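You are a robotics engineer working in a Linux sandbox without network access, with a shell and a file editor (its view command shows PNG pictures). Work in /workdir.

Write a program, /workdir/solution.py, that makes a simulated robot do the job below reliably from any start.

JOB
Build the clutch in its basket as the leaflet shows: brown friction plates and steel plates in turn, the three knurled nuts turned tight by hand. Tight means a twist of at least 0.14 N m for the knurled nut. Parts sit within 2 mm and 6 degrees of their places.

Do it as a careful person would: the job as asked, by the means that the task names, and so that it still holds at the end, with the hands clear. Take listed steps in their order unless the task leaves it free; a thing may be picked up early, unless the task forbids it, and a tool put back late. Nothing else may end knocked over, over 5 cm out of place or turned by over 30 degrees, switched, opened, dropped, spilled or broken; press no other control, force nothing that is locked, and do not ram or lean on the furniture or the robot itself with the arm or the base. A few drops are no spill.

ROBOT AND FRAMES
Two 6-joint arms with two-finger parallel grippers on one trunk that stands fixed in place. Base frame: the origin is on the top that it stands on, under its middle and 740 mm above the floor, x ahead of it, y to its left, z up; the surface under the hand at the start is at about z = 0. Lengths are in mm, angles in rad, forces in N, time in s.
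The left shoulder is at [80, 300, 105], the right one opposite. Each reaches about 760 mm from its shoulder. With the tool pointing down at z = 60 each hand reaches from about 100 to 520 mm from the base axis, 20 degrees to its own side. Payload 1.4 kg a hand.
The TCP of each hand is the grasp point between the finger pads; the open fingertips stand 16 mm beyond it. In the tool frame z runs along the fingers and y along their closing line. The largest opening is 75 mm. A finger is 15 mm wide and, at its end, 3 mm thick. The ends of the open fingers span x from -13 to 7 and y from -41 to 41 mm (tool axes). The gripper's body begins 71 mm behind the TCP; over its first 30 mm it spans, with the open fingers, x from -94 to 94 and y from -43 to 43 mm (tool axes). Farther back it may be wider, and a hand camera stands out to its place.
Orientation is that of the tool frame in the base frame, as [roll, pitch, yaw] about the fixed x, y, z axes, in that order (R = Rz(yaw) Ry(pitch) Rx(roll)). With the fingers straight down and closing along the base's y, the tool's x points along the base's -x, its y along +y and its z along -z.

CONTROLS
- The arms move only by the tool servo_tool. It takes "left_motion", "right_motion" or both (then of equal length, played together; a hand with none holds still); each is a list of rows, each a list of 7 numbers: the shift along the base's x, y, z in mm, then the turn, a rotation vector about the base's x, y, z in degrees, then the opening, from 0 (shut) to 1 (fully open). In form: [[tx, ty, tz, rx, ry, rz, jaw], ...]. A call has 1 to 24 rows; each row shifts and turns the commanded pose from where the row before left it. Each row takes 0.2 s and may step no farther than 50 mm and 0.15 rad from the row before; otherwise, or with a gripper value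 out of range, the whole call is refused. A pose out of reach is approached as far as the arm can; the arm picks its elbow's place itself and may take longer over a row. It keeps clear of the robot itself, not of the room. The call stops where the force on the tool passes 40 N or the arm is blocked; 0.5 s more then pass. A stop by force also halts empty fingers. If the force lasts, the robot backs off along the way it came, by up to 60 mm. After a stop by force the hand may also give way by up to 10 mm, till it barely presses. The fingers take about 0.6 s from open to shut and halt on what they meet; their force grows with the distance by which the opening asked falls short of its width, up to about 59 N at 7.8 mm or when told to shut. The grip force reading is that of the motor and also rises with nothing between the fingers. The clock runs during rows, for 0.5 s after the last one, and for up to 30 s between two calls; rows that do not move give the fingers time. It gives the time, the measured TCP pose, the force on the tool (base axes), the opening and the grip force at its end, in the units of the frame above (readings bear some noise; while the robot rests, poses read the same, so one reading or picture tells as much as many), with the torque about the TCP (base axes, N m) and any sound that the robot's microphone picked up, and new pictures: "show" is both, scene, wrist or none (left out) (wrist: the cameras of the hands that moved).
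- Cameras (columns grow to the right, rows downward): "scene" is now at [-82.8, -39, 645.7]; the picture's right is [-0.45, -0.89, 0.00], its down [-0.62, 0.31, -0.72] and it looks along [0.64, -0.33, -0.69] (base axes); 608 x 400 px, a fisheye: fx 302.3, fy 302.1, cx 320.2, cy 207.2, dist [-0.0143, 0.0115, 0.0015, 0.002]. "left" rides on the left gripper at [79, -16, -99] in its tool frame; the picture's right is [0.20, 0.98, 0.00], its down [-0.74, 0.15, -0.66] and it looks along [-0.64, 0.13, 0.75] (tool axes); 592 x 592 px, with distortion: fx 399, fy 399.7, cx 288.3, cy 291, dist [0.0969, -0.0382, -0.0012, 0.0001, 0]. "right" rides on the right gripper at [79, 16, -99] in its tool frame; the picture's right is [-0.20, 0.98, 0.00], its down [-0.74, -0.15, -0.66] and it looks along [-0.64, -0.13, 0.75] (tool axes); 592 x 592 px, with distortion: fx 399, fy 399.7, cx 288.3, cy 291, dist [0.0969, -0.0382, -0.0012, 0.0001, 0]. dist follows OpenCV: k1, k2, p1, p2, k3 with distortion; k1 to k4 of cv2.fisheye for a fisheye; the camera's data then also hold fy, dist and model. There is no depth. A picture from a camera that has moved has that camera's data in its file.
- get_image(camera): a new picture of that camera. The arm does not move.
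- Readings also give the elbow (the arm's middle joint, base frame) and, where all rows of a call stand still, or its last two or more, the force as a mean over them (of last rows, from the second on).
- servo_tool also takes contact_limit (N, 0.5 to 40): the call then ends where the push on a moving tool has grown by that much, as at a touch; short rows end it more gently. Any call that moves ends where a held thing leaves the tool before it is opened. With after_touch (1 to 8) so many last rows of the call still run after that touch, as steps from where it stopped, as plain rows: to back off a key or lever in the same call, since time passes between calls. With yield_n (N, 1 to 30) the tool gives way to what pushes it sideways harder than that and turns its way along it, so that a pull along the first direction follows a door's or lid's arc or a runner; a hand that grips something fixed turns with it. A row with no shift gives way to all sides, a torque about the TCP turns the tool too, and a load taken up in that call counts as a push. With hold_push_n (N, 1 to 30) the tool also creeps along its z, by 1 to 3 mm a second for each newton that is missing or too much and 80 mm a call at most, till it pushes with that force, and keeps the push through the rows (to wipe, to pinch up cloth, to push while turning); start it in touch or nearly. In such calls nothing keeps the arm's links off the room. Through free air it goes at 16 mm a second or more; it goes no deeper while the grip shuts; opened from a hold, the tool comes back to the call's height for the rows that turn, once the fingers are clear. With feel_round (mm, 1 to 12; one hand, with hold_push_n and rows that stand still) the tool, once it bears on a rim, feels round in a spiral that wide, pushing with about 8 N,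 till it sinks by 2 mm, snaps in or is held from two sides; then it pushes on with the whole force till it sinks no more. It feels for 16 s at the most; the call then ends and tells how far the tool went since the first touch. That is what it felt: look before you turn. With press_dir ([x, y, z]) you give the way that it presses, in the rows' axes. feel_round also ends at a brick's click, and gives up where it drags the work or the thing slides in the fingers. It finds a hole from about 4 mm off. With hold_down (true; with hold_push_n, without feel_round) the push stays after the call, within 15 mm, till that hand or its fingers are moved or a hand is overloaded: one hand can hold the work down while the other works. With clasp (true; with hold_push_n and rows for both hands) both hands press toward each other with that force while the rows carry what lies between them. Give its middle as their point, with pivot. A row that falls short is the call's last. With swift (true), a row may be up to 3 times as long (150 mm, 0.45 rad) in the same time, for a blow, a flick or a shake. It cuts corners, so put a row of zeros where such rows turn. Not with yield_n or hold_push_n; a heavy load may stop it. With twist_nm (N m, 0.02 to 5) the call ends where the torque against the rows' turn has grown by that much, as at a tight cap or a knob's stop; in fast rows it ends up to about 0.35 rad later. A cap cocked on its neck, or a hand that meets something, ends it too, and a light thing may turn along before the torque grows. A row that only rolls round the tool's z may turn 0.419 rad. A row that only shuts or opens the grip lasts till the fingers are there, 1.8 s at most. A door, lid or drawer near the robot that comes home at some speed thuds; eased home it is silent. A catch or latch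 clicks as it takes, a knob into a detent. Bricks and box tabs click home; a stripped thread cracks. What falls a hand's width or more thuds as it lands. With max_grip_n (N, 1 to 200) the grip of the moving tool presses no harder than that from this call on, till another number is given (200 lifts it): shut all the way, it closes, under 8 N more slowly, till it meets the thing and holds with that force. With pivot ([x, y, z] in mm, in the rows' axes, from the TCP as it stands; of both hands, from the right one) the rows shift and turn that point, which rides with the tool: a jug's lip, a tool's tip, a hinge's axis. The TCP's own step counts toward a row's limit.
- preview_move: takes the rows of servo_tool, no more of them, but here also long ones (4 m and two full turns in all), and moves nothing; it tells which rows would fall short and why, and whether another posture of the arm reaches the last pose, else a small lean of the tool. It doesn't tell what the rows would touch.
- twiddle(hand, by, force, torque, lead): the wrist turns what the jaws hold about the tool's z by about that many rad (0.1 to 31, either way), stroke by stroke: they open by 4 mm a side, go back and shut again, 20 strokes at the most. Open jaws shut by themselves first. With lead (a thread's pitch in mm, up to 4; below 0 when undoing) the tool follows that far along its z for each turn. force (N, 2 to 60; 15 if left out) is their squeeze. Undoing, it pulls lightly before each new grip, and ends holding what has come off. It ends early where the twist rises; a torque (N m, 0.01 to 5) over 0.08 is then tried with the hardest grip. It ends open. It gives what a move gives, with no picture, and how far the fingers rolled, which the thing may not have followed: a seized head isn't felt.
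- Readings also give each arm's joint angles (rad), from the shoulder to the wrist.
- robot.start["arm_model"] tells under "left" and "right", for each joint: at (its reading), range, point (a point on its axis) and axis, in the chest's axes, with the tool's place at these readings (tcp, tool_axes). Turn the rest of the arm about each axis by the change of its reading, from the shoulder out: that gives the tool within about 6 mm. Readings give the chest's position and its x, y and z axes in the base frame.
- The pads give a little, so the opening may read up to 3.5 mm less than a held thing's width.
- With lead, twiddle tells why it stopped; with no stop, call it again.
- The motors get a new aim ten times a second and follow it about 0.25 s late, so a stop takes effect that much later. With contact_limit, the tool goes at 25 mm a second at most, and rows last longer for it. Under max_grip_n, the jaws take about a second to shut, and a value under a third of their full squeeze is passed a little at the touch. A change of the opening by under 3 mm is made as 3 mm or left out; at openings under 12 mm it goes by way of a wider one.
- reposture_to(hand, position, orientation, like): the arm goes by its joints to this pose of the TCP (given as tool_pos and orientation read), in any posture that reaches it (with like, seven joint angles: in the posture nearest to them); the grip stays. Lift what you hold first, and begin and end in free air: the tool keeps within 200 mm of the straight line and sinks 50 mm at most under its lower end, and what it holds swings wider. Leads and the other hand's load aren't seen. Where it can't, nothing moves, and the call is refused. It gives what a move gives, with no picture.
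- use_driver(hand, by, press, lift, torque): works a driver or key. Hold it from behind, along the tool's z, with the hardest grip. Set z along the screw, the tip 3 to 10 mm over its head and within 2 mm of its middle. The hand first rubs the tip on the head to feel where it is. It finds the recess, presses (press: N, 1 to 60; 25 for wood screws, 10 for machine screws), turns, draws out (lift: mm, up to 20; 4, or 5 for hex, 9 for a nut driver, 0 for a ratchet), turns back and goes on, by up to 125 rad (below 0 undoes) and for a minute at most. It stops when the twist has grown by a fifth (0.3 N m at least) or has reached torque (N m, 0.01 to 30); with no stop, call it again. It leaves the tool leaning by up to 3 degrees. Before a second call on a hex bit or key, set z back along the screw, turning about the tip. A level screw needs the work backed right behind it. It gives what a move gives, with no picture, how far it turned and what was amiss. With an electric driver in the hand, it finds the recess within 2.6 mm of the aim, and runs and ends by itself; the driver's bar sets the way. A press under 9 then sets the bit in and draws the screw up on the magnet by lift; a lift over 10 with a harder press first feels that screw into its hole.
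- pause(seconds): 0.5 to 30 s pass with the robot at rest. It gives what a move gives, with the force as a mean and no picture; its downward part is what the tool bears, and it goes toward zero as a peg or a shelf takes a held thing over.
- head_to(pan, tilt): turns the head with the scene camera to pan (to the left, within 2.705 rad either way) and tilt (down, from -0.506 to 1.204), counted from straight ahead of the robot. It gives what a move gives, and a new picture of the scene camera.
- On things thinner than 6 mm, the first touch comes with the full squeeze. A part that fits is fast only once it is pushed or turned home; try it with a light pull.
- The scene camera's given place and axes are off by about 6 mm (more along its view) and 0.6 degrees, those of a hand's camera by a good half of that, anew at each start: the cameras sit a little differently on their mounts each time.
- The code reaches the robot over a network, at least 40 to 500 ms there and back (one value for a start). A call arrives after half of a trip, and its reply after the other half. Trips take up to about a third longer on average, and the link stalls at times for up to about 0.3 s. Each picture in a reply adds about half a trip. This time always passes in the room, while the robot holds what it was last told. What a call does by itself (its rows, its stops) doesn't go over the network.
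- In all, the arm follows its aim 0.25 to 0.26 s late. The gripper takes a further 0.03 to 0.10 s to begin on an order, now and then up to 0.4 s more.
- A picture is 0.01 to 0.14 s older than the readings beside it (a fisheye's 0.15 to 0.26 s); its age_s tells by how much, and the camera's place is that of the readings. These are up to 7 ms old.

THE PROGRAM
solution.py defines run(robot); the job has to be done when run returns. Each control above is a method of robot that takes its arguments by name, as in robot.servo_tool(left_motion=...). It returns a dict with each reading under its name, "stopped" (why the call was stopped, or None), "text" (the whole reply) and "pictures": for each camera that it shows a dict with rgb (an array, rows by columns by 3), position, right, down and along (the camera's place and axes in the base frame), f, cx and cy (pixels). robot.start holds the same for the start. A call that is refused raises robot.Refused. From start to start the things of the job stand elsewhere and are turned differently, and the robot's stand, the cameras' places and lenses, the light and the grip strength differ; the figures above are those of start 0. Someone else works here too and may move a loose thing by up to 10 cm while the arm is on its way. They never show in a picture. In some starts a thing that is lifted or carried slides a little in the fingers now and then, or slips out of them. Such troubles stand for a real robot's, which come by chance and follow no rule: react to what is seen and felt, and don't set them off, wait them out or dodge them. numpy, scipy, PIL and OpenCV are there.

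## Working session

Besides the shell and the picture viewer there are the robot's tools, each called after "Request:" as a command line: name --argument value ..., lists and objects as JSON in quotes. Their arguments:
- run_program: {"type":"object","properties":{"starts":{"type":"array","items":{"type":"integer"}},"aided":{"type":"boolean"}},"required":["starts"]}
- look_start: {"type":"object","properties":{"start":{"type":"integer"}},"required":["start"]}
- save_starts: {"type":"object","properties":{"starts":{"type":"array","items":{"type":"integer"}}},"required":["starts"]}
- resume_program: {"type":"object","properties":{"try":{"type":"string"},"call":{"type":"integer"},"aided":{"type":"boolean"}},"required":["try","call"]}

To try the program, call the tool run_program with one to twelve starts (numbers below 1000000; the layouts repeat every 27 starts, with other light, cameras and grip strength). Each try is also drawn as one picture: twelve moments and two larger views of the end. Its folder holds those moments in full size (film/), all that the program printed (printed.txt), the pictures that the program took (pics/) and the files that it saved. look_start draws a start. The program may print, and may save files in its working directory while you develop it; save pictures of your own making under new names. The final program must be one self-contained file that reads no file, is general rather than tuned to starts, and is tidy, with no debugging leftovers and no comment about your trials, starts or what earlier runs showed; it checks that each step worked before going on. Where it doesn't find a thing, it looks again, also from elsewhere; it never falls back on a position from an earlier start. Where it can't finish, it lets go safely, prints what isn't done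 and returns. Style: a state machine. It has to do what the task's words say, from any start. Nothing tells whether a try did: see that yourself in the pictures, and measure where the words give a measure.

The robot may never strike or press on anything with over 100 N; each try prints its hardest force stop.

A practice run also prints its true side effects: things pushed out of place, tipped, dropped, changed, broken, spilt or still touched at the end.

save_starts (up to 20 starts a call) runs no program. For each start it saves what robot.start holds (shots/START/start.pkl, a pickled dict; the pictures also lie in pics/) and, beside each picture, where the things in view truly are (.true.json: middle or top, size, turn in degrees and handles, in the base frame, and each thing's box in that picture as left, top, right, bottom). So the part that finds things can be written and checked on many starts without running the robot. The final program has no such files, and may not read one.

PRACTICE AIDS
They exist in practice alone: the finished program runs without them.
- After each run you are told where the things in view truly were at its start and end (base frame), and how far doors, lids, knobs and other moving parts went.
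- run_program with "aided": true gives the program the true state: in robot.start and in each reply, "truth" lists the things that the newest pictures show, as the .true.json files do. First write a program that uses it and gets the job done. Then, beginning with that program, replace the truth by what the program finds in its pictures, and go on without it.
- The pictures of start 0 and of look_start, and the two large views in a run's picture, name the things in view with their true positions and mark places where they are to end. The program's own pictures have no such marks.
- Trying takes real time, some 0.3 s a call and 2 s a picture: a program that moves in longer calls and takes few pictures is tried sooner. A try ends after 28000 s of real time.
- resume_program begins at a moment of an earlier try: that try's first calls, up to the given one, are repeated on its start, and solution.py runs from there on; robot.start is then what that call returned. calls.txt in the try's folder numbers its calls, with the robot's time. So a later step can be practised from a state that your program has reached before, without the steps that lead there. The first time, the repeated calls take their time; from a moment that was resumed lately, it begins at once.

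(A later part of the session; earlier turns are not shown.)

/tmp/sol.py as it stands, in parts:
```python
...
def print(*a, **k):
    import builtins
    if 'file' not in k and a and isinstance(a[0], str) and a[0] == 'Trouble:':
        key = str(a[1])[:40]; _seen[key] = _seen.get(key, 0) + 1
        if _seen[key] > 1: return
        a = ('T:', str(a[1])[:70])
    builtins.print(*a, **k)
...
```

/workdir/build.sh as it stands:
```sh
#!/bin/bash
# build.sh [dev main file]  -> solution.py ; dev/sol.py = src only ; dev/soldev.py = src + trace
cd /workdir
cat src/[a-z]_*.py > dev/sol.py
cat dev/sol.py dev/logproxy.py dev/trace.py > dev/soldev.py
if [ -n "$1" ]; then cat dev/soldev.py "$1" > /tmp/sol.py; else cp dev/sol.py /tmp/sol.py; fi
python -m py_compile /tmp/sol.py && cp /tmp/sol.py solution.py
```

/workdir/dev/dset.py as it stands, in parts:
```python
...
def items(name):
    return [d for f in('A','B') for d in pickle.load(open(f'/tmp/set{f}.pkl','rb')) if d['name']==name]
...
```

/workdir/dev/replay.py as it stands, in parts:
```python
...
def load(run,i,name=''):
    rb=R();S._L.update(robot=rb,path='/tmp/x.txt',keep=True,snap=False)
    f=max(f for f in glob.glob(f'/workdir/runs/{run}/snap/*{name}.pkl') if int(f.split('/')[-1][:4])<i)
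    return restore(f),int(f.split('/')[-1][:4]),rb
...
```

```bash
cd /workdir; sed -n 1,300p src/h_job.py
```

```text
# ---------------------------------------------------------------- the job

@dataclass
class Step:
    """One part's place in the clutch. The heights are those of the part's underside."""
    kind: Kind
    at: np.ndarray
    floor: float                # where it rests in the end
    rim: float                  # where it first meets something
    release: tuple              # the lowest and the highest at which it may be let go
    slack: tuple                # how far aside and how far short of its aim it may stop, and still be in

    def pose(self, basket, height=None):
        return basket @ pose(None, (*self.at[:2], (height or self.floor) + self.kind.half))

    def goal(self, basket):
        low, high = self.release
        return Goal(self.pose(basket, low), self.rim - low, STUD_TOP + 12 - low, high - low, seat=True)


def leaflet_steps():
    middle, steps, z = np.zeros(2), [], STACK_FLOOR
    for kind in [FRICTION, STEEL] * 3 + [FRICTION]:
        steps.append(Step(kind, middle, z, 62, (59.5, 65), (1.8, 3.5)))
        z += 2 * kind.half
    steps.append(Step(PRESSURE, middle, z, STUD_TOP, (z, z + 12), (2.5, 7)))
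    steps.append(Step(BEARING, middle, z + 15, z + 20, (z + 15, z + 18.5), (1.8, 2)))
    steps.append(Step(PIN, middle, z + 16, z + 25, (z + 16, z + 21), (1.8, 3)))
    steps += [Step(SPRING, post, z + 6, STUD_TOP, (z + 6, z + 20), (4, 11)) for post in POSTS]
    steps += [Step(RETAINER, post, z + 34, STUD_TOP, (z + 34, z + 39), (2.5, 4)) for post in POSTS]
    steps += [Step(NUT, post, z + 38.3, STUD_TOP, (STUD_TOP - 1.7,) * 2, (1.3, 2)) for post in POSTS]
    return steps


PARKED = np.array([-1.7, 0.05, 1.5, 1.45, pi / 2, 0.0])
DETOUR = 30.0                   # what it costs to put a part down and take it anew
ASIDE = (0, 0, 0.9, -0.9, 0, 1.6, -1.6)   # shifts to try in turn where a small part doesn't go in
PRESS = 5.0                     # how far the soft arm is sent into a part that it draws along
PATIENCE = 50                   # how many setbacks a step may take
TIGHT = 0.14                    # N m
HARDEST = 200                   # the grip force that stands for no limit
NUT_FREE = 36.0                 # the opening at which the fingers turn freely round a nut


class Job:
    """The state machine. Each state does its part and returns the next state, or None at the end."""

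    def __init__(self, robot):
        self.robot, self.world = robot, World(robot)
        self.todo = leaflet_steps()
        self.arm = self.world.right
        self.part = self.plan = self.stroke = None
        self.outlooks, self.rounds, self.setbacks = {}, 0, 0
        self.mishaps = Trouble, robot.Refused, LinAlgError, QhullError, cv2.error

    def run(self):
        state = self.prepare
        while state and self.setbacks < PATIENCE:
            try:
                state = state()
            except self.mishaps as trouble:
                print('Trouble:', trouble)
                state, self.setbacks = self.recover, self.setbacks + 1
                if self.part:
                    self.part.tries += 1
        with suppress(*self.mishaps):
            self.finish()
        left = [step.kind for step in self.todo]
        if left:
            print('Not done:', ', '.join('%d x %s' % (left.count(kind), kind.name) for kind in dict.fromkeys(left)))

    # -- moves that the states share

    def travel(self, arm, q):
        world = self.world
        load = (world.load.kind, world.held) if world.load else None
        arm.follow(Space(world.solids(arm)).route(arm, q, load))
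        if arm.cut_short:
            if 'would meet' in arm.cut_short:
                arm.refused += [arm.q] + [q] * bool(apart(q, arm.q) < 120)
            raise Trouble('the %s arm did not get through: %s' % (arm.hand, arm.cut_short))

    def rise(self, arm, height):
        """Lifts the hand straight out of its work."""
        q = arm.angles(arm.aim)
        arm.follow([raised(arm, q, h) for h in np.linspace(0, height, 4)[1:]], step=14)

    def engage(self, arm):
        """Parks the other arm, and lets this one learn its errors on the basket if it hasn't yet."""
        for other in self.world.arms:
            if other is not arm and norm(other.q - PARKED) > 0.3:
                self.travel(other, PARKED)
        self.arm = arm
        if arm.calibrated:
            return
        for distance, rolls in ((330, (0, 40, -40)), (250, (70, 45)), (250, (-70, -45)), (380, (20, -20))):
            if (distance < 350 or not arm.calibrated) and self.turn_to(arm, 40 * UP, [distance], rolls):
                self.world.look(arm)
        if not arm.calibrated:
            raise Trouble('the %s hand does not see the basket' % arm.hand)

    def turn_to(self, arm, p, distances, rolls):
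        """Brings a hand's camera to where it sees p; tells whether there is such a place."""
        space, arm.jaw = Space(self.world.solids(arm)), OPEN
        for q in islice(viewpoints(arm, space, p, distances, rolls, 15 if arm.calibrated else 35), 2):
            with suppress(NoWay):
                self.travel(arm, q)
                return True
        return False

    def scan(self, arm, least=3):
        """Looks at the largest stretch of bench that has not been seen; tells whether there was one."""
        world, arm.jaw = self.world, OPEN
        wanted = ~world.seen & world.likely(self.rounds)
        if arm not in self.outlooks:
            self.outlooks[arm] = outlooks(arm, Space(world.solids(arm)), CELLS[wanted], self.rounds)
        choices = self.outlooks[arm]
        gains = [covered(arm, q, CELLS[wanted]).sum() for q in choices]
        if not choices or max(gains) < least:
            return False
        best = np.argmax([gain / (1 + 0.3 * norm(q - arm.q)) for gain, q in zip(gains, choices)])
        self.engage(arm)
        with suppress(NoWay):
            self.travel(arm, choices.pop(best))
            world.perceive(arm)
        return True

    def miss(self, part, radius):
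        """A part is not where it was thought to be, and has to be looked for."""
        self.world.forget(part, radius)
        self.outlooks, self.setbacks = {}, self.setbacks + 1
        return self.choose

    def sight(self):
        """Looks at the part in the hand and at what lies under it."""
        view = self.world.look(self.arm)
        if not self.holding() or not self.world.weigh(view, self.arm):
            raise Trouble('the %s is not in the fingers as it should be' % self.part.kind.name)
        return view

    def holding(self):
        return -5 < self.arm.width - self.plan.grip.width < 4

    # -- planning

    def goals(self, arm, part):
        """Where a part may go next."""
        world, step = self.world, self.todo[0]
        due = part.kind is step.kind and not any(p is not part and in_clutch(p) for p in world.loose())
        goals = [step.goal(world.fixture.basket)] if due and (arm is world.right or part.kind is not NUT) else []
        goals += world.spots(arm, part, np.eye(3), DETOUR * (1 + part.moves) * due)
        if part.kind in SMALL and 40 < tilt(part.T) < (140 if part.kind.either_way else 181):
            for heading in (pi, pi / 2, -pi / 2):
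                goals += world.spots(arm, part, rz(heading) @ ry(pi / 2), DETOUR * (3 + part.moves))[:1]
        return goals

    def plan_for(self, part, *ignored):
        world, best = self.world, None
        for arm in world.arms:
            extra = 0 if arm is self.arm else 4
            bound = (best.cost if best else np.inf) - extra - 6 * (arm is world.left)
            if bound > 0 and norm((part.p - arm.base())[:2]) < 760:
                plan = make_plan(arm, part, self.goals(arm, part), world.solids(arm, part, *ignored), bound)
                if plan:
                    plan.cost += extra + 6 * (arm is world.left)
                    best = plan
        return best

    def topmost(self, part):
        """The part that has to be moved first in order to get at this one."""
        passed = [part]
        while True:
            above = [p for p in self.world.loose() if p not in passed and lies_on(p, passed[-1])]
            if not above:
                return passed[-1]
            passed.append(max(above, key=lambda p: p.p[2]))

    # -- states

    def prepare(self):
        world = self.world
        world.find_bench()
        for arm in world.arms:
            if not world.find_mount(arm, self.robot.start['pictures'][arm.hand]):
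                self.travel(arm, folded(0))
                world.find_mount(arm, arm.play([], 0, show='wrist')['pictures'][arm.hand])
        self.engage(world.right)
        return self.survey

    def survey(self):
        return self.survey if self.scan(self.world.right, 30) else self.choose

    def search(self):
        """Looks on for a part that is missing; in the end all over again, from other sides and farther out."""
        world = self.world
        if not any(self.scan(arm) for arm in sorted(world.arms, key=lambda arm: arm is not self.arm)):
            self.rounds, self.outlooks, world.seen[:] = self.rounds + 1, {}, False
            world.ghosts = []
            if self.rounds > 5:
                print('No', self.todo[0].kind.name, 'is to be found')
                return None
        return self.choose

    def choose(self):
        world = self.world
        if not self.todo:
            return None
        parts = [p for p in world.loose() if in_clutch(p)] or world.loose(self.todo[0].kind)
        if not parts:
            return self.search

        def effort(part):
            reach = norm((part.p - world.right.base())[:2])
            return 200 * part.tries + 400 * (self.topmost(part) is not part) + abs(reach - 330) + 3 * tilt(part.T) % 540

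        self.part = self.topmost(min(parts, key=effort))
        if self.part.tries >= 4:
            world.ghosts.append(self.part)
            return self.miss(self.part, 0)
        return self.inspect

    def inspect(self):
        """Looks at the part from near by, till the way to take it is settled."""
        world, part, seen = self.world, self.part, []
        self.plan = self.plan_for(part) if part.sure > 1 else None
        while len(seen) < 6 and seen[-3:] != [False] * 3:
            if self.plan:
                arm, grip = self.plan.arm, self.plan.grip
                self.engage(arm)
                arm.jaw, q = grip.loose, arm.solve(self.plan.take @ inv(grip.held), -0.05)
                self.travel(arm, raised(arm, q, HOVER))
            else:
                arm = min(world.arms, key=lambda a: norm((part.p - a.base())[:2]) - 200 * (a is world.right))
                self.engage(arm)
                sides = np.roll([(0, 60, -60, 110, -110), (30, 90, 105, -20, -45), (-30, -90, -105, 20, 45)], -part.tries - len(seen), 0)
                if not any(self.turn_to(arm, part.p, (180, 205, 235, 300), rolls) for rolls in sides):
                    raise Trouble('the %s cannot be looked at' % part.kind.name)
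            view, had_plan = world.perceive(arm), self.plan
            seen.append(part.view is view.given)
            if part not in world.parts:
                break
            seat = self.todo[0].pose(world.fixture.basket)
            if part.kind is NUT is self.todo[0].kind and part.tries < 3 and sits(part, seat, 7):
                return self.run_down
            if part.kind is self.todo[0].kind and sits(part, seat):
                return self.check
            if self.topmost(part) is not part:
                return self.choose
            if had_plan and any(seen[-2:]) and renew(self.plan, part, world.solids(arm, part)):
                return self.grasp
            self.plan = self.plan_for(part) if seen[-1] else None
            if seen[-1] and not self.plan and not had_plan:
                return self.make_room
        if part in world.parts and any(seen):
            raise Trouble('the %s does not show well enough' % part.kind.name)
        return self.miss(part, 150)

    def make_room(self):
        """Where the fingers can't get at a part, moves a neighbour aside or draws the part itself away."""
        part = self.part
        gaps = {p: norm((p.p - part.p)[:2]) - p.kind.radius - part.kind.radius for p in self.world.loose() if p is not part}
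        near = sorted((p for p in gaps if gaps[p] < 60 and p.moves < 2), key=gaps.get)
        for k, other in enumerate(near):
            if (part.tries > 1 or self.plan_for(part, *near[:k + 1])) and self.plan_for(self.topmost(other)):
                self.part = self.topmost(other)
                part.tries += 1
                return self.inspect
        return self.rake

    def rake(self):
        """Draws a part toward the nearer arm with the fingertips."""
        world, part = self.world, self.part
        arm = min(world.arms, key=lambda a: norm((part.p - a.base())[:2]))
        stroke = None if in_clutch(part) else raking(arm, part, world.solids(arm, part))
        if not stroke:
            raise Trouble('there is no way to take the %s' % part.kind.name)
        first, last, way = stroke
        self.engage(arm)
        q, arm.jaw = arm.solve(first, -0.05), 0.0
        self.travel(arm, raised(arm, q, HOVER))
        arm.follow([raised(arm, q, 14)], step=12)
        arm.settle(arm.tool(raised(arm, q, 14)), 2, 3, 2)
        arm.follow([raised(arm, q, -PRESS)], step=6)
        arm.glide(lifted(last, -PRESS), step=6)
        self.rise(arm, HOVER)
        part.T, part.sure, self.setbacks = pose(None, way) @ part.T, 0.0, self.setbacks + 1
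        world.seen[norm((CELLS - part.p)[:, :2], axis=1) < 150], self.outlooks = False, {}
        return self.inspect

    def grasp(self):
        world, arm, part, grip = self.world, self.arm, self.part, self.plan.grip
        tool = self.plan.take @ inv(grip.held)
        q = arm.solve(tool, -0.05)
        part.barred.append(tool)
        top = apply(part.T, part.kind.shape.skin(2))[:, 2].max() - apply(tool, 16 * UP)[2]
        above = raised(arm, q, np.clip(top, 0, 20) + 6)
        arm.follow([above], step=13)
        arm.settle(arm.tool(above), 1.5, 3, 2)
```

```bash
cd /workdir; sed -n 301,560p src/h_job.py
```

```text
        arm.follow([raised(arm, q, h) for h in (4, -1 - grip.sink)], step=7)
        if not arm.cut_short:
            arm.settle(lifted(tool, -grip.sink), 2, 1, 2)
        if arm.cut_short or norm(gap(tool, arm.tool())[:3]) > 3.5:
            raise Trouble('the fingers did not get round the %s' % part.kind.name)
        arm.grip(grip.squeeze, max_grip_n=HARDEST)
        if not self.holding():
            arm.grip(grip.loose)
            raise Trouble('the fingers missed the %s' % part.kind.name)
        world.load, world.held = part, grip.held.copy()
        world.held[::2, 3] = (inv(arm.tool()) @ self.plan.take)[::2, 3]
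        self.rise(arm, max(HOVER, STUD_TOP + 15 - part.p[2] + part.kind.half) if in_clutch(part) else HOVER)
        self.sight()
        part.barred = []
        return self.carry

    def carry(self):
        """Brings the part over the best place for it, as it lies in the fingers."""
        world, arm, part, plan = self.world, self.arm, self.part, self.plan
        plan.grip = Grip(world.held, plan.grip.width, plan.grip.loose)
        options = []
        for goal in self.goals(arm, part) + world.spots(arm, part, DOWN @ world.held[:3, :3], 7 * DETOUR):
            cost = goal.cost + slant_cost(part.kind, plan.grip, goal) + 100 * (goal.seat and part.balked)
            if cost < min([option[0] for option in options] + [np.inf]):
                more, put = best_put(arm, part.kind, plan.grip, goal, Space(world.solids(arm), goal.T[:3, 3]))
                options.append((cost + more, goal, put))
        cost, plan.goal, plan.put = min(options + [(np.inf, None, None)], key=lambda option: option[0])
        if cost == np.inf:
            raise Trouble('there is no place for the %s' % part.kind.name)
        height = plan.goal.hover - (plan.put - plan.goal.T)[2, 3]
        self.travel(arm, raised(arm, arm.solve(plan.put @ inv(world.held)), height))
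        return self.insert if plan.goal.seat else self.put_down

    def put_down(self):
        world, arm, part, put = self.world, self.arm, self.part, self.plan.put
        if not self.holding():
            raise Trouble('the %s has left the fingers' % part.kind.name)
        world.weigh(world.look(arm), arm)
        q = arm.solve(put @ inv(world.held), -0.05)
        if q is None:
            raise Trouble('the %s has slid in the fingers' % part.kind.name)
        arm.follow([raised(arm, q, h) for h in (28, 12, 4, -3)], step=10)
        self.let_go(HOVER)
        part.T, part.sure, part.moves, part.tries, part.balked = put, 1.1, part.moves + 1, 0, False
        self.setbacks += 1
        world.perceive(arm)
        return self.choose

    def let_go(self, height):
        self.arm.grip(self.plan.grip.loose)
        self.world.load = None
        self.rise(self.arm, height)

    def insert(self):
        """Lines the part up by sight just over its place, and lowers it till it is in."""
        world, arm, part, plan, step = self.world, self.arm, self.part, self.plan, self.todo[0]
        above = max(plan.goal.entry - (plan.put - plan.goal.T)[2, 3], 0) + 3
        put, dropped = inv(world.fixture.basket) @ plan.put, part.kind in (FRICTION, STEEL)

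        def tool(height):
            T = lifted(world.fixture.basket @ put, height) @ inv(world.held)
            return pose(None, aside * T[:3, 0] * [1, 1, 0]) @ T

        def lower(*heights, **options):
            if norm(gap(plan.grip.held, world.held) / np.repeat([4.5, 0.15], 3)) > 1:
                raise Trouble('the %s has slid in the fingers' % part.kind.name)
            arm.glide(*map(tool, heights), **options)

        self.sight()
        for aside in np.roll(ASIDE, -part.tries)[:5] * (part.kind in SMALL):
            lower(above + 5, above)
            self.sight()
            lower(above - 1, above - 3, -1.5 if dropped else -3, step=5)
            if dropped and not self.holding():
                break
            self.sight()
            off = gap(tool(0) @ world.held, part.T)
            if norm(off[:2]) < step.slack[0] and off[2] < step.slack[1]:
                break
            self.rise(arm, above + 10 - off[2])
        else:
            part.balked = True
            raise Trouble('the %s does not go into its place' % part.kind.name)
        if part.kind is NUT:
            return self.start_thread
        self.let_go(STUD_TOP + 12 - step.release[0] - (part.kind.half if part.kind in SMALL else 0))
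        return self.check

    def start_thread(self):
        """Turns the nut onto its thread with the grip that has brought it, and tries it with a light pull."""
        world, arm, part = self.world, self.arm, self.part
        arm.play(screwing(arm, arm.tool(arm.angles(arm.aim)) @ world.held, world.held), 0, twist_nm=0.2)
        tool, nut = arm.tool(), arm.tool() @ world.held
        arm.glide(lifted(tool, 8), step=4)
        self.sight()
        if part.p[2] - NUT.half > STUD_TOP + 1:
            part.balked = part.tries > 3
            raise Trouble('the nut has not taken its thread')
        arm.glide(tool)
        part.T = nut
        arm.grip(NUT_FREE)
        world.load = None
        self.rise(arm, 10)
        return self.run_down

    def stroke_path(self, height, step):
        return self.stroke.path(self.todo[0].pose(self.world.fixture.basket, height)[:3, 3], step)

    def wind_back(self, height, force=None):
        """Turns the open fingers back round the nut for a new stroke, and shuts them on it if a force is given."""
        arm, path = self.arm, self.stroke_path(height, 0.28)
        arm.play([q for q in path[::-1] if q[5] < arm.q[5] - 0.05] or path[:1], swift=True)
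        if force:
            arm.grip(0, max_grip_n=force)
            if abs(arm.width - 2 * NUT.radius) > 4:
                arm.grip(NUT_FREE, max_grip_n=HARDEST)
                raise Trouble('the fingers missed the nut')

    def spin(self, height):
        """Gives the nut a light, quick stroke; tells how far it has gone down, and whether it has met something."""
        arm = self.arm
        self.wind_back(height, 18)
        roll = arm.q[5]
        arm.play(self.stroke_path(height, 0.3)[1:], 0, swift=True, twist_nm=0.08)
        stopped, turned = arm.cut_short, arm.q[5] - roll
        arm.grip(NUT_FREE, max_grip_n=HARDEST)
        if stopped and 'torque' not in stopped:
            raise Trouble('the nut could not be turned')
        return PITCH * turned / (2 * pi), bool(stopped)

    def twists(self, height, force=None):
        """Makes a stroke in short steps, and gives the twist at the wrist after each."""
        self.wind_back(height, force)
        for q in self.stroke_path(height, 0.125)[1:]:
            self.arm.play([q], 0)
            if self.arm.cut_short:
                self.arm.grip(NUT_FREE)
                raise Trouble('the nut could not be turned')
            yield self.arm.twist

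    def nut_height(self, height):
        """Sees how high the nut, thought to be at a height, stands on its stud."""
        world, part, step = self.world, self.part, self.todo[0]
        part.T = step.pose(world.fixture.basket, height)
        view = world.look(self.arm)
        fit = refit(view, part, spread(1, 2, 0.7, 1))
        part.T = view.ranged(fit.T, part.p, spread(0.3, 3, 0, 0))
        if fit.score < 0.33 or not sits(part, step.pose(world.fixture.basket), 8):
            raise Trouble('the nut is not to be seen on its stud')
        return part.p[2] - NUT.half

    def run_down(self):
        """Turns the nut down with light, long strokes till it meets its retainer."""
        world, arm, step = self.world, self.world.right, self.todo[0]
        height = self.part.p[2] - NUT.half
        self.engage(arm)
        self.stroke, arm.jaw = Stroke(arm, step.pose(world.fixture.basket, height)[:3, 3]), NUT_FREE
        q = min(self.stroke_path(height, 0.1), key=lambda q: abs(q[5] - arm.q[5]))
        if norm(gap(arm.tool(q), arm.tool())[:2]) > 12:
            self.travel(arm, raised(arm, q, 25))
        arm.glide(lifted(arm.tool(q), 6), arm.tool(q))
        height, idle = self.nut_height(height), 0
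        while idle < 3:
            gone, stopped = 0.0, False
            for _ in range(8):
                if not stopped and gone < np.clip(height - step.floor + 0.5, 1, 2.6):
                    down, stopped = self.spin(height - gone)
                    gone += down
            before, height = height, self.nut_height(height - gone)
            if height < step.floor + 1.5 and (stopped or before - height < 0.4):
                return self.tighten
            idle += before - height < 0.4
        raise Trouble('the nut does not run down its stud')

    def tighten(self):
        """Turns the nut on with the hardest grip, till the fingers slip on it with well over the twist that is asked."""
        height, borne, tight = self.part.p[2] - NUT.half, [], False
        friction = np.mean(list(islice(self.twists(height), 8)))
        while not tight and len(borne) < 120:
            for twist in self.twists(height, HARDEST):
                borne.append(twist - friction)
                tight = len(borne) >= 14 and np.mean(borne[-8:]) > 1.25 * TIGHT
                if tight:
                    break
            self.arm.grip(NUT_FREE)
        if not tight:
            raise Trouble('the nut does not get tight')
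        self.rise(self.arm, 25)
        return self.done

    def check(self):
        """Sees whether the part sits in its place; if not, it counts as loose again."""
        world, arm, part, step = self.world, self.arm, self.part, self.todo[0]
        seen = []
        for rolls in (None, (0, 30, -30), (70, -70, 45, -45)):
            part.T = step.pose(world.fixture.basket)
            if rolls and not self.turn_to(arm, part.p, [190], rolls):
                continue
            view = world.look(arm)
            seat = step.pose(world.fixture.basket)
            world.seated(view, part, seat)
            if part.score > FOUND and sits(part, seat):
                if part.kind is NUT:
                    print('Not done: a nut is on its stud, but has not been felt to be tight')
                return self.done
            seen.append((part.score, part.T))
        part.score, part.T = max(seen, key=lambda s: s[0])
        if part.score < FOUND:
            self.miss(part, 250)
        raise Trouble('the %s does not sit in its place' % part.kind.name)

    def done(self):
        self.part.built, self.part, self.setbacks = True, None, 0
        self.todo.pop(0)
        return self.choose

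    def recover(self):
        """Gets the hand clear. A part that is still in it goes on its way; one that has left it is looked for."""
        world, arm = self.world, self.arm
        if not world.furniture or arm.mount is None:
            return self.prepare
        part, tool = world.load, arm.tool()
        over_basket, holds = norm(tool[:2, 3]) < 75, part and self.holding()
        lowest = (tool @ world.held)[2, 3] - part.kind.half if holds else tool[2, 3] - 16
        if lowest < (STUD_TOP + 8 if over_basket else 35):
            self.rise(arm, STUD_TOP + 14 - lowest if over_basket else HOVER)
        if not part:
            return self.choose
        if holds and self.holding():
            part.balked |= not world.weigh(world.look(arm), arm)
            return self.carry
        world.load, part.T = None, tool @ world.held
        if over_basket and part.kind is self.todo[0].kind and part.kind is not NUT:
            return self.check
        self.miss(part, 250)
        return self.survey

    def finish(self):
        """Puts down what is still held, and takes the hand away."""
        world, arm = self.world, self.arm
        if world.load:
            world.load.balked = True
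            with suppress(*self.mishaps):
                self.carry()
            skin, floor = apply(arm.tool() @ world.held, world.load.kind.shape.skin(2)), world.floor(world.load)
            under = floor[cKDTree(skin[:, :2]).query(floor[:, :2])[0] < 4, 2]
            with suppress(*self.mishaps):
                arm.glide(lifted(arm.tool(), max(under, default=0) - skin[:, 2].min()))
            self.let_go(HOVER)
        if world.furniture:
            self.travel(arm, folded(arm.q[0]))


def run(robot):
    Job(robot).run()
```

View /tmp/a.png

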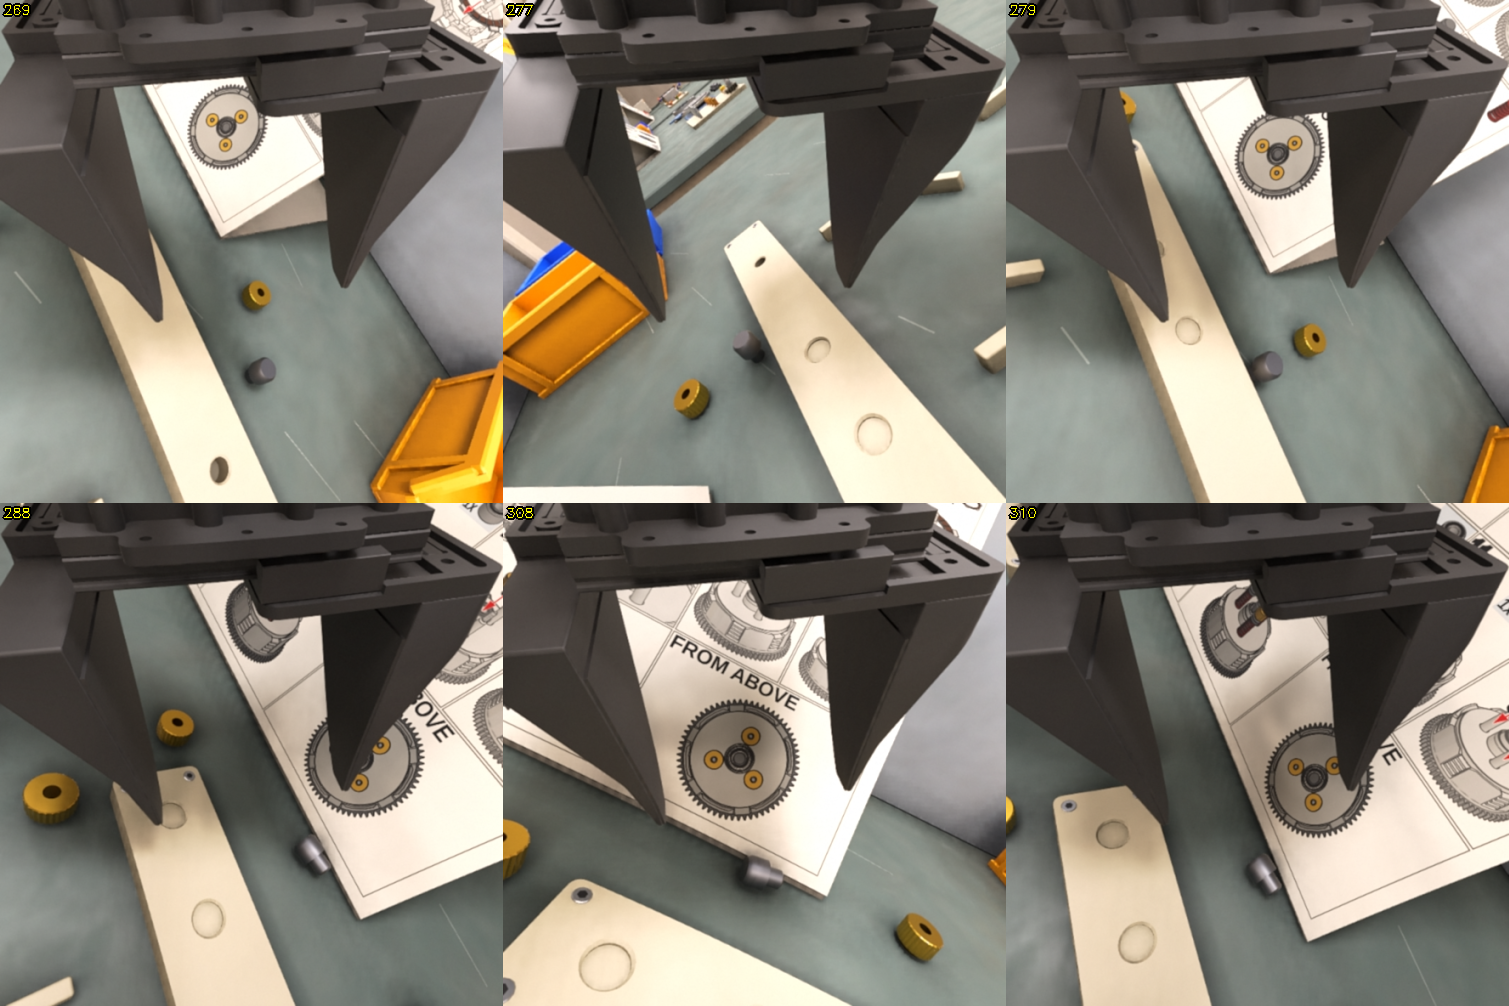

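```bash
cd /workdir; cat /tmp/r3.py /tmp/r1.py /tmp/b1.py; cat dev/replay.py dev/resnap.py dev/trace.py dev/m_full.py
```

```text
import sys; sys.path.insert(0,'/workdir/dev')
from replay import *
run='024_start176'
job,n,rb=load(run,312,'recover');w=job.world;arm=w.right;p=job.part
print(n,pp(p),p.T[:3,2],ps(w.furniture[3][1]),[pp(q) for q in w.loose() if norm(q.p-p.p)<150 and q is not p], 'dist',norm((p.p-arm.base())[:2]))
def why(space,q,narrow,wide):
    T, joints = arm.tool(q), arm.joints(q)
    links = [a + SPANS * (b - a) for a, b in zip(joints, joints[1:])]
    r=dict(body_table=apply(T, np.vstack(HAND_CORNERS[arm.sign]))[:, 2].min() - 1,tip=apply(T, box((-5, 7), (-wide / 2 - 2.8, wide / 2 + 2.8), (16,)))[:, 2].min() + 2.5,links=space.tall.query(np.vstack(links), distance_upper_bound=120)[0].min() - 50)
    P, pads = space.near(T, [-20, 0, -20], 105)
    if len(P): g=finger_room(P, narrow, wide) - pads; r['finger%s'%apply(T,P[g.argmin()]).round()]=g.min()
    P, pads = space.near(T, [0, 0, -120], 150)
    if len(P): g=outside(HAND_FACES[arm.sign], P) - pads-3; r['body%s'%apply(T,P[g.argmin()]).round()]=g.min()
    k=min(r,key=r.get);return k,round(r[k],1)
sp=Space(w.solids(arm,p),p.p);res=[]
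for g in GRIPS[PIN]:
    for T in likenesses(PIN,p.T,p.p-arm.base()):
        tool=T@inv(g.held);q=arm.solve(tool,.02) if tool[2,2]<-.5 and abs(tool[2,1])<.5 else None
        if q is not None: res.append((why(sp,q,*sorted((g.width,g.loose))),round(g.slant),round(tool[2,1],2),q))
for r in sorted(res,key=lambda r:-r[0][1])[:8]: print(r)
print('rake')
room=Space.room;seen=[]
def rm(s,a,q,n,wd):
    r=room(s,a,q,n,wd);seen.append((why(s,q,n,wd),round(r,1),ps(a.tool(q)),q));return r
Space.room=rm
print(raking(arm,p,w.solids(arm,p)),len(seen))
for r in sorted([s for s in seen if s[1]<=2],key=lambda r:-r[1])[:8]: print(r)
import sys,re,time; sys.path.insert(0,'/workdir/dev')
from replay import *
for run in sys.argv[1:]:
  for l in open(f'/workdir/runs/{run}/log.txt'):
    m=re.match(r'#(\d+).*== rake (\w+)\((\S+),(\S+),(\S+) t(\d+) y(-?\d+)\)',l)
    if not m: continue
    i=int(m[1])
    if run=='023_start154' and i>210: break
    job,view,arm=at(run,i,'choose');w=job.world
    p=np.array([float(x) for x in m.groups()[2:5]]);kind=S._CONST[m[2]]
    w.perceive(arm)
    part=min((q for q in w.parts if q.kind is kind),key=lambda q:norm(q.p-p))
    t=time.time();r=raking(arm,part,w.solids(arm,part))
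    print(run[4:],i,pp(part),'r %.0f'%norm((part.p-arm.base())[:2]),r and (ps(r[0]),ps(r[1]),r[2][:2],arm.solve(r[0],-.1)),'%.1fs'%(time.time()-t))
import sys; sys.path.insert(0,'/workdir/dev')
from replay import *
job,view,arm=at('024_start208',89)
w=job.world
p=[p for p in w.parts if p.kind is PRESSURE][0]
print(pp(p), view.scale(p.p), view.shows(apply(p.T,p.kind.shape.skin(4)),p).mean())
cov=spread(3,2,4,4)
f=view.fit(p.kind.shape,p.T,cov,but=p); print(f.score,f.count,ps(f.T), rating(view,p.kind,f,p).score)
face=hoop(lifted(f.T,-4),45); print([ (c,share(view,c,face,p)) for c in('brown','table','metal')])
img=draw(view,p.kind.shape,p.T,but=p,col=(255,0,0)); img=draw(view,p.kind.shape,f.T,img,but=p)
cv2.imwrite('/tmp/a.png',img[::-1,::-1,::-1][100:700,:700])
"""Replays a run from a snapshot up to a call, open loop, with the current code: job,view,arm = at(run, call)"""
import sys,glob,pickle; sys.path.insert(0,'/workdir/dev')
import soldev as S; from soldev import *
from sheet import sheet
_C={}
def calls(run):
    if run not in _C:
        f=open(f'/workdir/runs/{run}/calls.pkl','rb');L=[]
        while True:
            try: L.append(pickle.load(f))
            except Exception: break
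        _C.clear();_C[run]=L
    return _C[run]
def reply(run,i):
    r=dict(calls(run)[i][2])
    if r.get('pictures'): r['pictures']={k:{**v,'rgb':cv2.imdecode(v['rgb'],1) if v['rgb'].ndim<3 else v['rgb']} for k,v in r['pictures'].items()}
    return r
class R:
    n=0;last={};Refused=KeyError
    def servo_tool(s,**k): return s.last
def load(run,i,name=''):
    rb=R();S._L.update(robot=rb,path='/tmp/x.txt',keep=True,snap=False)
    f=max(f for f in glob.glob(f'/workdir/runs/{run}/snap/*{name}.pkl') if int(f.split('/')[-1][:4])<i)
    return restore(f),int(f.split('/')[-1][:4]),rb
def at(run,i,name=''):
    """state from the last snapshot before call i; arms' errors followed through the pictures in between"""
    job,n,rb=load(run,i,name);w=job.world;view=None
    for k in range(n+1,i+1):
        nm,kw,r=calls(run)[k]
        if not isinstance(r,dict) or nm!='servo_tool': continue
        arm=w.right if 'right_motion' in kw else w.left;rb.last=reply(run,k);rb.n=k
        if r.get('pictures'): view=w.look(arm)
        else: arm.read(rb.last)
    return job,view,arm
def truth(run,i):
    r0=calls(run)[0][2];out=[]
    K=next((inv(pose(rz(radians(b['yaw']+90)),(*b['centre'][:2],0))) for c in calls(run) if isinstance(c[2],dict) for b in c[2].get('truth') or [] if 'basket' in b['name']))
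    return [(S._SH[t['name']],apply(K,t['centre']),t['tilt'],t['foot_top_z']) for t in calls(run)[i][2].get('truth') or [] if t['name'] in S._SH]
"""resnap.py RUN last_call : replays a run with the code as built (must be the run's) and writes its snapshots again"""
import sys,os,pickle; sys.path.insert(0,'/workdir/dev')
import soldev as S; from soldev import *
run,last=sys.argv[1],int(sys.argv[2]); os.chdir('/workdir/runs/'+run)
f=open('calls.pkl','rb')
class Done(BaseException): pass
class Rb:
    class Refused(Exception): pass
    def __init__(s): s.n=0; s.start=s.last=pickle.load(f)[2]
    def __getattr__(s,name):
        def call(**kw):
            s.n+=1
            if s.n>last: raise Done
            try: nm,k,r=pickle.load(f)
            except EOFError: raise Done
            assert nm==name and k.keys()==kw.keys(),(s.n,nm,name)
            for h in ('left_motion','right_motion'):
                if h in k and (len(k[h])!=len(kw[h]) or abs(np.array(k[h])-kw[h]).max()>3): sys.stderr.write('diverged at %d\n'%s.n); raise Done
            if isinstance(r,str): raise s.Refused(r)
            if r.get('pictures'): r['pictures']={c:{**v,'rgb':cv2.imdecode(v['rgb'],1)} for c,v in r['pictures'].items()}
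            s.last=r; return r
        return call
_sn=S._snapshot
def sn(job,name): _sn(job,name); job.outlooks={}
if run.startswith('024'): S._snapshot=sn
rb=Rb(); S._L.update(robot=rb,path='/tmp/resnap_%s.txt'%run)
try: Job(rb).run()
except Done: pass
sys.stderr.write('%s reached %d\n'%(run,rb.n))
import sys as _sys, resource as _res, traceback as _tb
_L = {'f': None, 'robot': None}
def log(*a):
    if _L['f'] is None: _L['f'] = open(_L.get('path', 'log.txt'), 'w')
    r = _L['robot']; print('#%d t%.0f c%.0f' % (r.n, r.last.get('clock', 0), _tm.process_time()), *a, file=_L['f'], flush=True)
_seen = {}
def print(*a, **k):
    import builtins
    if 'file' not in k and a and isinstance(a[0], str) and a[0] == 'Trouble:':
        key = str(a[1])[:40]; _seen[key] = _seen.get(key, 0) + 1
        if _seen[key] > 1: return
        a = ('T:', str(a[1])[:70])
    builtins.print(*a, **k)
SHORT = {FRICTION: 'F', STEEL: 'S', PRESSURE: 'PP', BEARING: 'bear', PIN: 'pin', SPRING: 'spr', RETAINER: 'ret', NUT: 'nut', None: '-'}
def ps(T): return '(%.1f,%.1f,%.1f t%.0f y%.0f)' % (*T[:3, 3], tilt(T), np.degrees(np.arctan2(T[1, 0], T[0, 0])))
def pp(p): return SHORT[p.kind] + ps(p.T) + 's%.1f' % p.sure
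def gs(d): return '[%.1f %.1f %.1f|%.1f %.1f %.1f]' % (*d[:3], *np.degrees(d[3:]))
def wrap(cls, name, before=None, after=None):
    f = getattr(cls, name) if cls else globals()[name]
    def g(*a, **k):
        c = before(*a, **k) if before else None
        r = f(*a, **k)
        if after: after(r, c, *a, **k)
        return r
    g.__name__ = name
    if cls: setattr(cls, name, g)
    else: globals()[name] = g
def _state(name):
    def b(job):
        log('==', name, pp(job.part) + true_of(job.part) if job.part and name in ('inspect', 'grasp', 'make_room', 'rake') else '', 'todo%d' % len(job.todo) if name == 'choose' else '')
        if name in ('choose', 'run_down', 'insert', 'check', 'recover') and _L.get('snap', True): snapshot(job, name)
    wrap(Job, name, b)
for _n in 'prepare search choose inspect make_room rake grasp carry put_down insert start_thread run_down tighten check recover finish'.split(): _state(_n)
_CONST = {**{SHORT[k]: k for k in PLATES + SMALL}, **{n: globals()[n] for n in 'WALL BINS POLE LEAFLET ARM_PLATE'.split()}}
class _P(_pk.Pickler):
    def persistent_id(s, o):
        if isinstance(o, Proxy) or o is _L['robot']: return 'robot'
        for k, v in _CONST.items():
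            if o is v: return k
        if type(o).__module__ == __name__ and isinstance(o, type): return 'cls:' + o.__name__
        if o is _mk: return 'cls:_mk'
    def reducer_override(s, o):
        if type(o).__name__ in ('Job', 'Fixture', 'World', 'Arm', 'Part', 'Step', 'Plan', 'Grip', 'Goal', 'Stroke'): return _mk, (type(o).__name__,), o.__dict__
        return NotImplemented
def _mk(n): return object.__new__(globals()[n])
class _U(_pk.Unpickler):
    def persistent_load(s, k): return _L['robot'] if k == 'robot' else globals()[k[4:]] if k.startswith('cls:') else _CONST[k]
def snapshot(job, name):
    try: _snapshot(job, name)
    except Exception as e: log('snapshot failed', e)
def _snapshot(job, name):
    o, m, job.outlooks, job.mishaps = job.outlooks, job.mishaps, {}, None
    _os.makedirs('snap', exist_ok=True)
    try:
        with open('snap/%04d_%s.pkl' % (job.robot.n, name), 'wb') as f: _P(f).dump(job)
    finally: job.outlooks, job.mishaps = o, m
def restore(path):
    job = _U(open(path, 'rb')).load(); job.mishaps = Trouble, _L['robot'].Refused, LinAlgError, QhullError, cv2.error; n = len(job.todo); job.todo = job.todo if _L.get('keep') else leaflet_steps()[-n:]; return job
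def _kit(r, c, w, view, arm, cov):
    m = view.ground(view.centre * [1, .7], 20); d = apply(r.T, m) - m
    log('   kit %.2f n%d shift %.1f %.1f %.1f' % (r.score, r.count, *d))
wrap(World, 'fixture_in', None, _kit)
def _perc(r, c, w, arm):
    new = [p for p in w.parts if p not in c]; gone = [p for p in c if p not in w.parts]
    moved = [pp(p) for p in c if p in w.parts and norm(p.p - c[p][:3, 3]) > 2]
    log('   perceive', arm.hand[0], '+', ' '.join(map(pp, new)), '-', ' '.join(map(pp, gone)), '~', ' '.join(moved))
wrap(World, 'perceive', lambda w, arm: {p: p.T for p in w.parts}, _perc)
wrap(World, 'weigh', lambda w, v, a: w.held, lambda r, c, w, v, a: log('   weigh', r, '%.2f' % _L.get('rate', 0), gs(gap(c, w.held)), 'part', ps(w.load.T), 'w%.1f' % a.width, 'F', a.force, true_of(w.load)))
wrap(None, 'refit', None, lambda r, c, *a, **k: _L.__setitem__('rate', r.score))
wrap(World, 'seated', None, lambda r, c, w, v, p, seat: log('   seated', SHORT[p.kind], '%.2f n0' % p.score, ps(p.T), 'off', gs(gap(seat, p.T)), true_of(p), 'turn %.1f' % np.degrees(gap(pose(), w.fixture.basket)[5])))
def _plan(r, c, job, part, *ign):
    log('   plan' + '-' * len(ign), pp(part), None if not r else '%s cost %.1f slant %.0f w%.0f held %s q %s -> %s %s' % (r.arm.hand[0], r.cost, r.grip.slant, r.grip.width, r.grip.held[:3, 3], r.arm.solve(r.take @ inv(r.grip.held), -.1), 'seat' if r.goal.seat else 'spot', ps(r.put)))
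wrap(Job, 'plan_for', None, _plan)
wrap(None, 'raking', None, lambda r, c, arm, p, s: log('   raking', r and (ps(r[0]), ps(r[1]), arm.solve(r[0], -.1))))
wrap(Arm, 'grip', None, lambda r, c, a, w, **k: (w != NUT_FREE and k.get('max_grip_n', 200) == 200) and log('   grip %.0f -> %.1f tool %s' % (w, a.width, ps(a.tool()))))
wrap(Arm, 'play', None, lambda r, c, a, *x, **k: a.cut_short and log('   CUT', a.cut_short))
wrap(Job, 'spin', None, lambda r, c, j, *a, **k: log('   stroke', np.round(a, 2), 'deg %.0f' % (r[0] * 360), r[1], 'tw %.2f' % _L.get('tw', 0), _L.get('F'), _L.get('err')))
def _tw(r, c, a, *x, **k):
    if 'twist_nm' in k: _L.update(tw=a.twist, F=a.force, err=gs(gap(a.reading, a.chain(x[0][-1])[1])) if x[0] else '')
wrap(Arm, 'play', None, _tw)
wrap(Job, 'nut_height', None, lambda r, c, j, h: log('   nut_height %.1f -> %.1f' % (h, r), '%.2f' % _L.get('rate', 0), ps(j.part.T), true_of(j.part), 'turn %.1f' % np.degrees(gap(pose(), j.world.fixture.basket)[5])))
def _tr(self, *a): Exception.__init__(self, *a); log('!! TROUBLE', *a)
Trouble.__init__ = _tr
def which(robot):
    key = np.array(robot.start['pictures']['scene']['position']) if 'scene' in robot.start['pictures'] else np.zeros(3)
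    m = _pk.load(open('/workdir/dev/startkeys.pkl', 'rb'))
    return next((s for s, k in m.items() if norm(k - key) < .01), None)
def summary(job):
    log('parts', ' '.join(map(pp, job.world.parts)))
    print('calls', job.robot.n, 'cpu %.0f' % _tm.process_time(), 'MB', _res.getrusage(0).ru_maxrss // 1024, 'todo', len(job.todo), 'troubles', list(_seen.values()))
_SH = {'friction plate': 'F', 'steel clutch plate': 'S', 'clutch spring': 'spr', 'release bearing': 'bear', 'lifter pin': 'pin', 'knurled nut': 'nut', 'pressure plate': 'PP', 'spring retainer': 'ret'}
def startno(): return int(_os.getcwd().split('start')[-1].split('_')[0].split('/')[0])
def true_of(part):
    t = _L['robot'].last.get('truth')
    if not t: return ''
    if 'K' not in _L and _L['robot'].start.get('truth'): t = _L['robot'].start['truth'] + t
    t = t['things'] if isinstance(t, dict) else t
    b = next((x for x in t if 'basket' in x['name']), None)
    if b: _L['K'] = inv(pose(rz(radians(b['yaw'] + 90)), (*b['centre'][:2], 0)))
    if 'K' not in _L: return ''
    c = [(apply(_L['K'], x['centre']), x) for x in t if _SH.get(x['name']) == SHORT[part.kind]]
    if not c: return 'TRUE none'
    p, x = min(c, key=lambda c: norm(c[0] - part.p))
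    return 'TRUE(%.1f,%.1f,%.1f t%s y%.0f z%s)' % (*p, x['tilt'], x['yaw'] + np.degrees(np.arctan2(_L['K'][1, 0], _L['K'][0, 0])), x['foot_top_z'])
def text(r): return ' '.join(str(r['text']).split())[:420]
def guarded(job, state=None, limit=3000):
    choose = Job.choose
    Job.choose = lambda j: choose(j) if j.robot.last['clock'] < limit else None
    if state: Job.prepare = getattr(Job, state)
    try: job.run()
    except Exception: log(_tb.format_exc()); print(_tb.format_exc()[-400:])
    summary(job)

_twists = Job.twists
def _tws(job, height, force=None):
    seen = []
    try:
        for t in _twists(job, height, force): seen.append(t); yield t
    finally: log('   twists', force, 'mean %.3f last8 %.3f' % (np.mean(seen), np.mean(seen[-8:])), np.array(seen), 'g', _L['robot'].last['right_grip_force'], _L['robot'].last.get('sound', ''))
Job.twists = _tws
def run(robot):
    robot = _L['robot'] = Proxy(robot); log('start', startno()); guarded(Job(robot), limit=2600)
```

```bash
cd /workdir; cat dev/ed.py; ./build.sh dev/m_full.py; python /tmp/r3.py 2>&1 | cut -c1-260; python - <<'E'
import json,glob
for s in (14,19):
    for f in glob.glob(f'/workdir/shots/{s}/pics/*scene*.true.json'):
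        t=json.load(open(f)); t=t['things'] if isinstance(t,dict) else t
        for x in t:
            if any(k in x['name'] for k in ('leaflet','basket','pin')): print(s,{k:v for k,v in x.items() if k!='box'})
E
```

```text
def sub(f,a,b,c=1):
    f='/workdir/'+f; s=open(f).read(); assert a in s,(f,a); open(f,'w').write(s.replace(a,b,c))
310 pin(207.0,-159.4,7.4 t89 y105)s1.9 [-0.24  0.97  0.01] (223.6,12.7,3.1 t2 y-1) ['nut(89.4,-92.4,7.1 t1 y1)s2.2', 'nut(156.0,-61.2,7.0 t1 y1)s1.9', 'nut(217.1,-249.5,6.9 t1 y-1)s1.8'] dist 639.6090074471717
(('tip', np.float64(-4.8)), 53, np.float64(0.5), array([0.16, 0.92, 1.13, 0.35, 1.64, 0.84]))
(('tip', np.float64(-4.8)), 53, np.float64(0.5), array([0.16, 0.91, 1.15, 0.35, 1.64, 0.84]))
(('finger[ 220. -149.    5.]', np.float64(-5.0)), 53, np.float64(0.26), array([0.22, 1.12, 0.66, 0.79, 1.82, 0.75]))
(('tip', np.float64(-5.0)), 60, np.float64(0.5), array([0.13, 1.01, 0.93, 0.55, 1.53, 0.82]))
(('tip', np.float64(-5.1)), 49, np.float64(0.5), array([0.18, 0.88, 1.24, 0.25, 1.71, 0.85]))
(('finger[ 220. -149.    5.]', np.float64(-5.1)), 49, np.float64(0.26), array([0.23, 1.04, 0.84, 0.64, 1.88, 0.75]))
(('finger[ 220. -149.    5.]', np.float64(-5.1)), 60, np.float64(0.5), array([0.12, 1.01, 0.91, 0.56, 1.53, 0.81]))
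(('tip', np.float64(-5.2)), 49, np.float64(0.5), array([0.18, 0.89, 1.22, 0.25, 1.71, 0.84]))
rake
None 1508
(('finger[ 227. -161.   20.]', np.float64(2.0)), np.float64(2.0), '(198.6,-157.7,25.2 t124 y55)', array([ 0.08,  0.84,  1.48, -0.1 ,  1.48,  1.49]))
(('finger[ 227. -161.   20.]', np.float64(1.8)), np.float64(1.8), '(198.1,-157.4,24.7 t121 y55)', array([ 0.08,  0.83,  1.54, -0.2 ,  1.47,  1.5 ]))
(('finger[ 219. -161.    5.]', np.float64(1.4)), np.float64(1.4), '(200.8,-159.9,23.8 t124 y-125)', array([ 0.26,  0.85,  1.48, -0.12,  1.63, -1.55]))
(('finger[ 219. -161.    5.]', np.float64(1.3)), np.float64(1.3), '(200.3,-159.6,23.5 t121 y-125)', array([ 0.26,  0.84,  1.53, -0.22,  1.63, -1.55]))
(('finger[ 227. -161.   20.]', np.float64(1.2)), np.float64(1.2), '(199.9,-157.0,24.2 t121 y55)', array([ 0.08,  0.84,  1.53, -0.2 ,  1.48,  1.5 ]))
(('finger[ 223. -161.   13.]', np.float64(1.1)), np.float64(1.1), '(200.4,-157.3,24.7 t124 y55)', array([ 0.08,  0.84,  1.47, -0.1 ,  1.48,  1.5 ]))
(('finger[ 219. -161.    5.]', np.float64(1.0)), np.float64(1.0), '(201.1,-159.8,23.7 t124 y-125)', array([ 0.26,  0.85,  1.48, -0.12,  1.63, -1.55]))
(('finger[ 219. -161.    5.]', np.float64(1.0)), np.float64(1.0), '(200.7,-159.5,23.4 t121 y-125)', array([ 0.26,  0.84,  1.53, -0.22,  1.63, -1.55]))
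14 {'name': 'lifter pin', 'centre': [759.0, -298.0, 10.0], 'size': [15.0, 15.0, 20.0], 'yaw': 174.0, 'tilt': 0, 'foot_top_z': [0.0, 21.0]}
14 {'name': 'clutch basket', 'centre': [417.0, -219.0, 55.0], 'size': [127.0, 127.0, 95.0], 'yaw': -45.0, 'tilt': 0, 'foot_top_z': [7.0, 102.0]}
14 {'name': 'leaflet', 'centre': [635.0, 13.0, 133.0], 'size': [420.0, 193.0, 265.0], 'yaw': -47.0, 'tilt': 0, 'foot_top_z': [0.0, 265.0]}
19 {'name': 'lifter pin', 'centre': [795.0, -350.0, 7.0], 'size': [15.0, 15.0, 20.0], 'yaw': 136.0, 'tilt': 90, 'foot_top_z': [-1.0, 16.0]}
19 {'name': 'clutch basket', 'centre': [417.0, -219.0, 55.0], 'size': [127.0, 127.0, 95.0], 'yaw': -45.0, 'tilt': 0, 'foot_top_z': [7.0, 102.0]}
```

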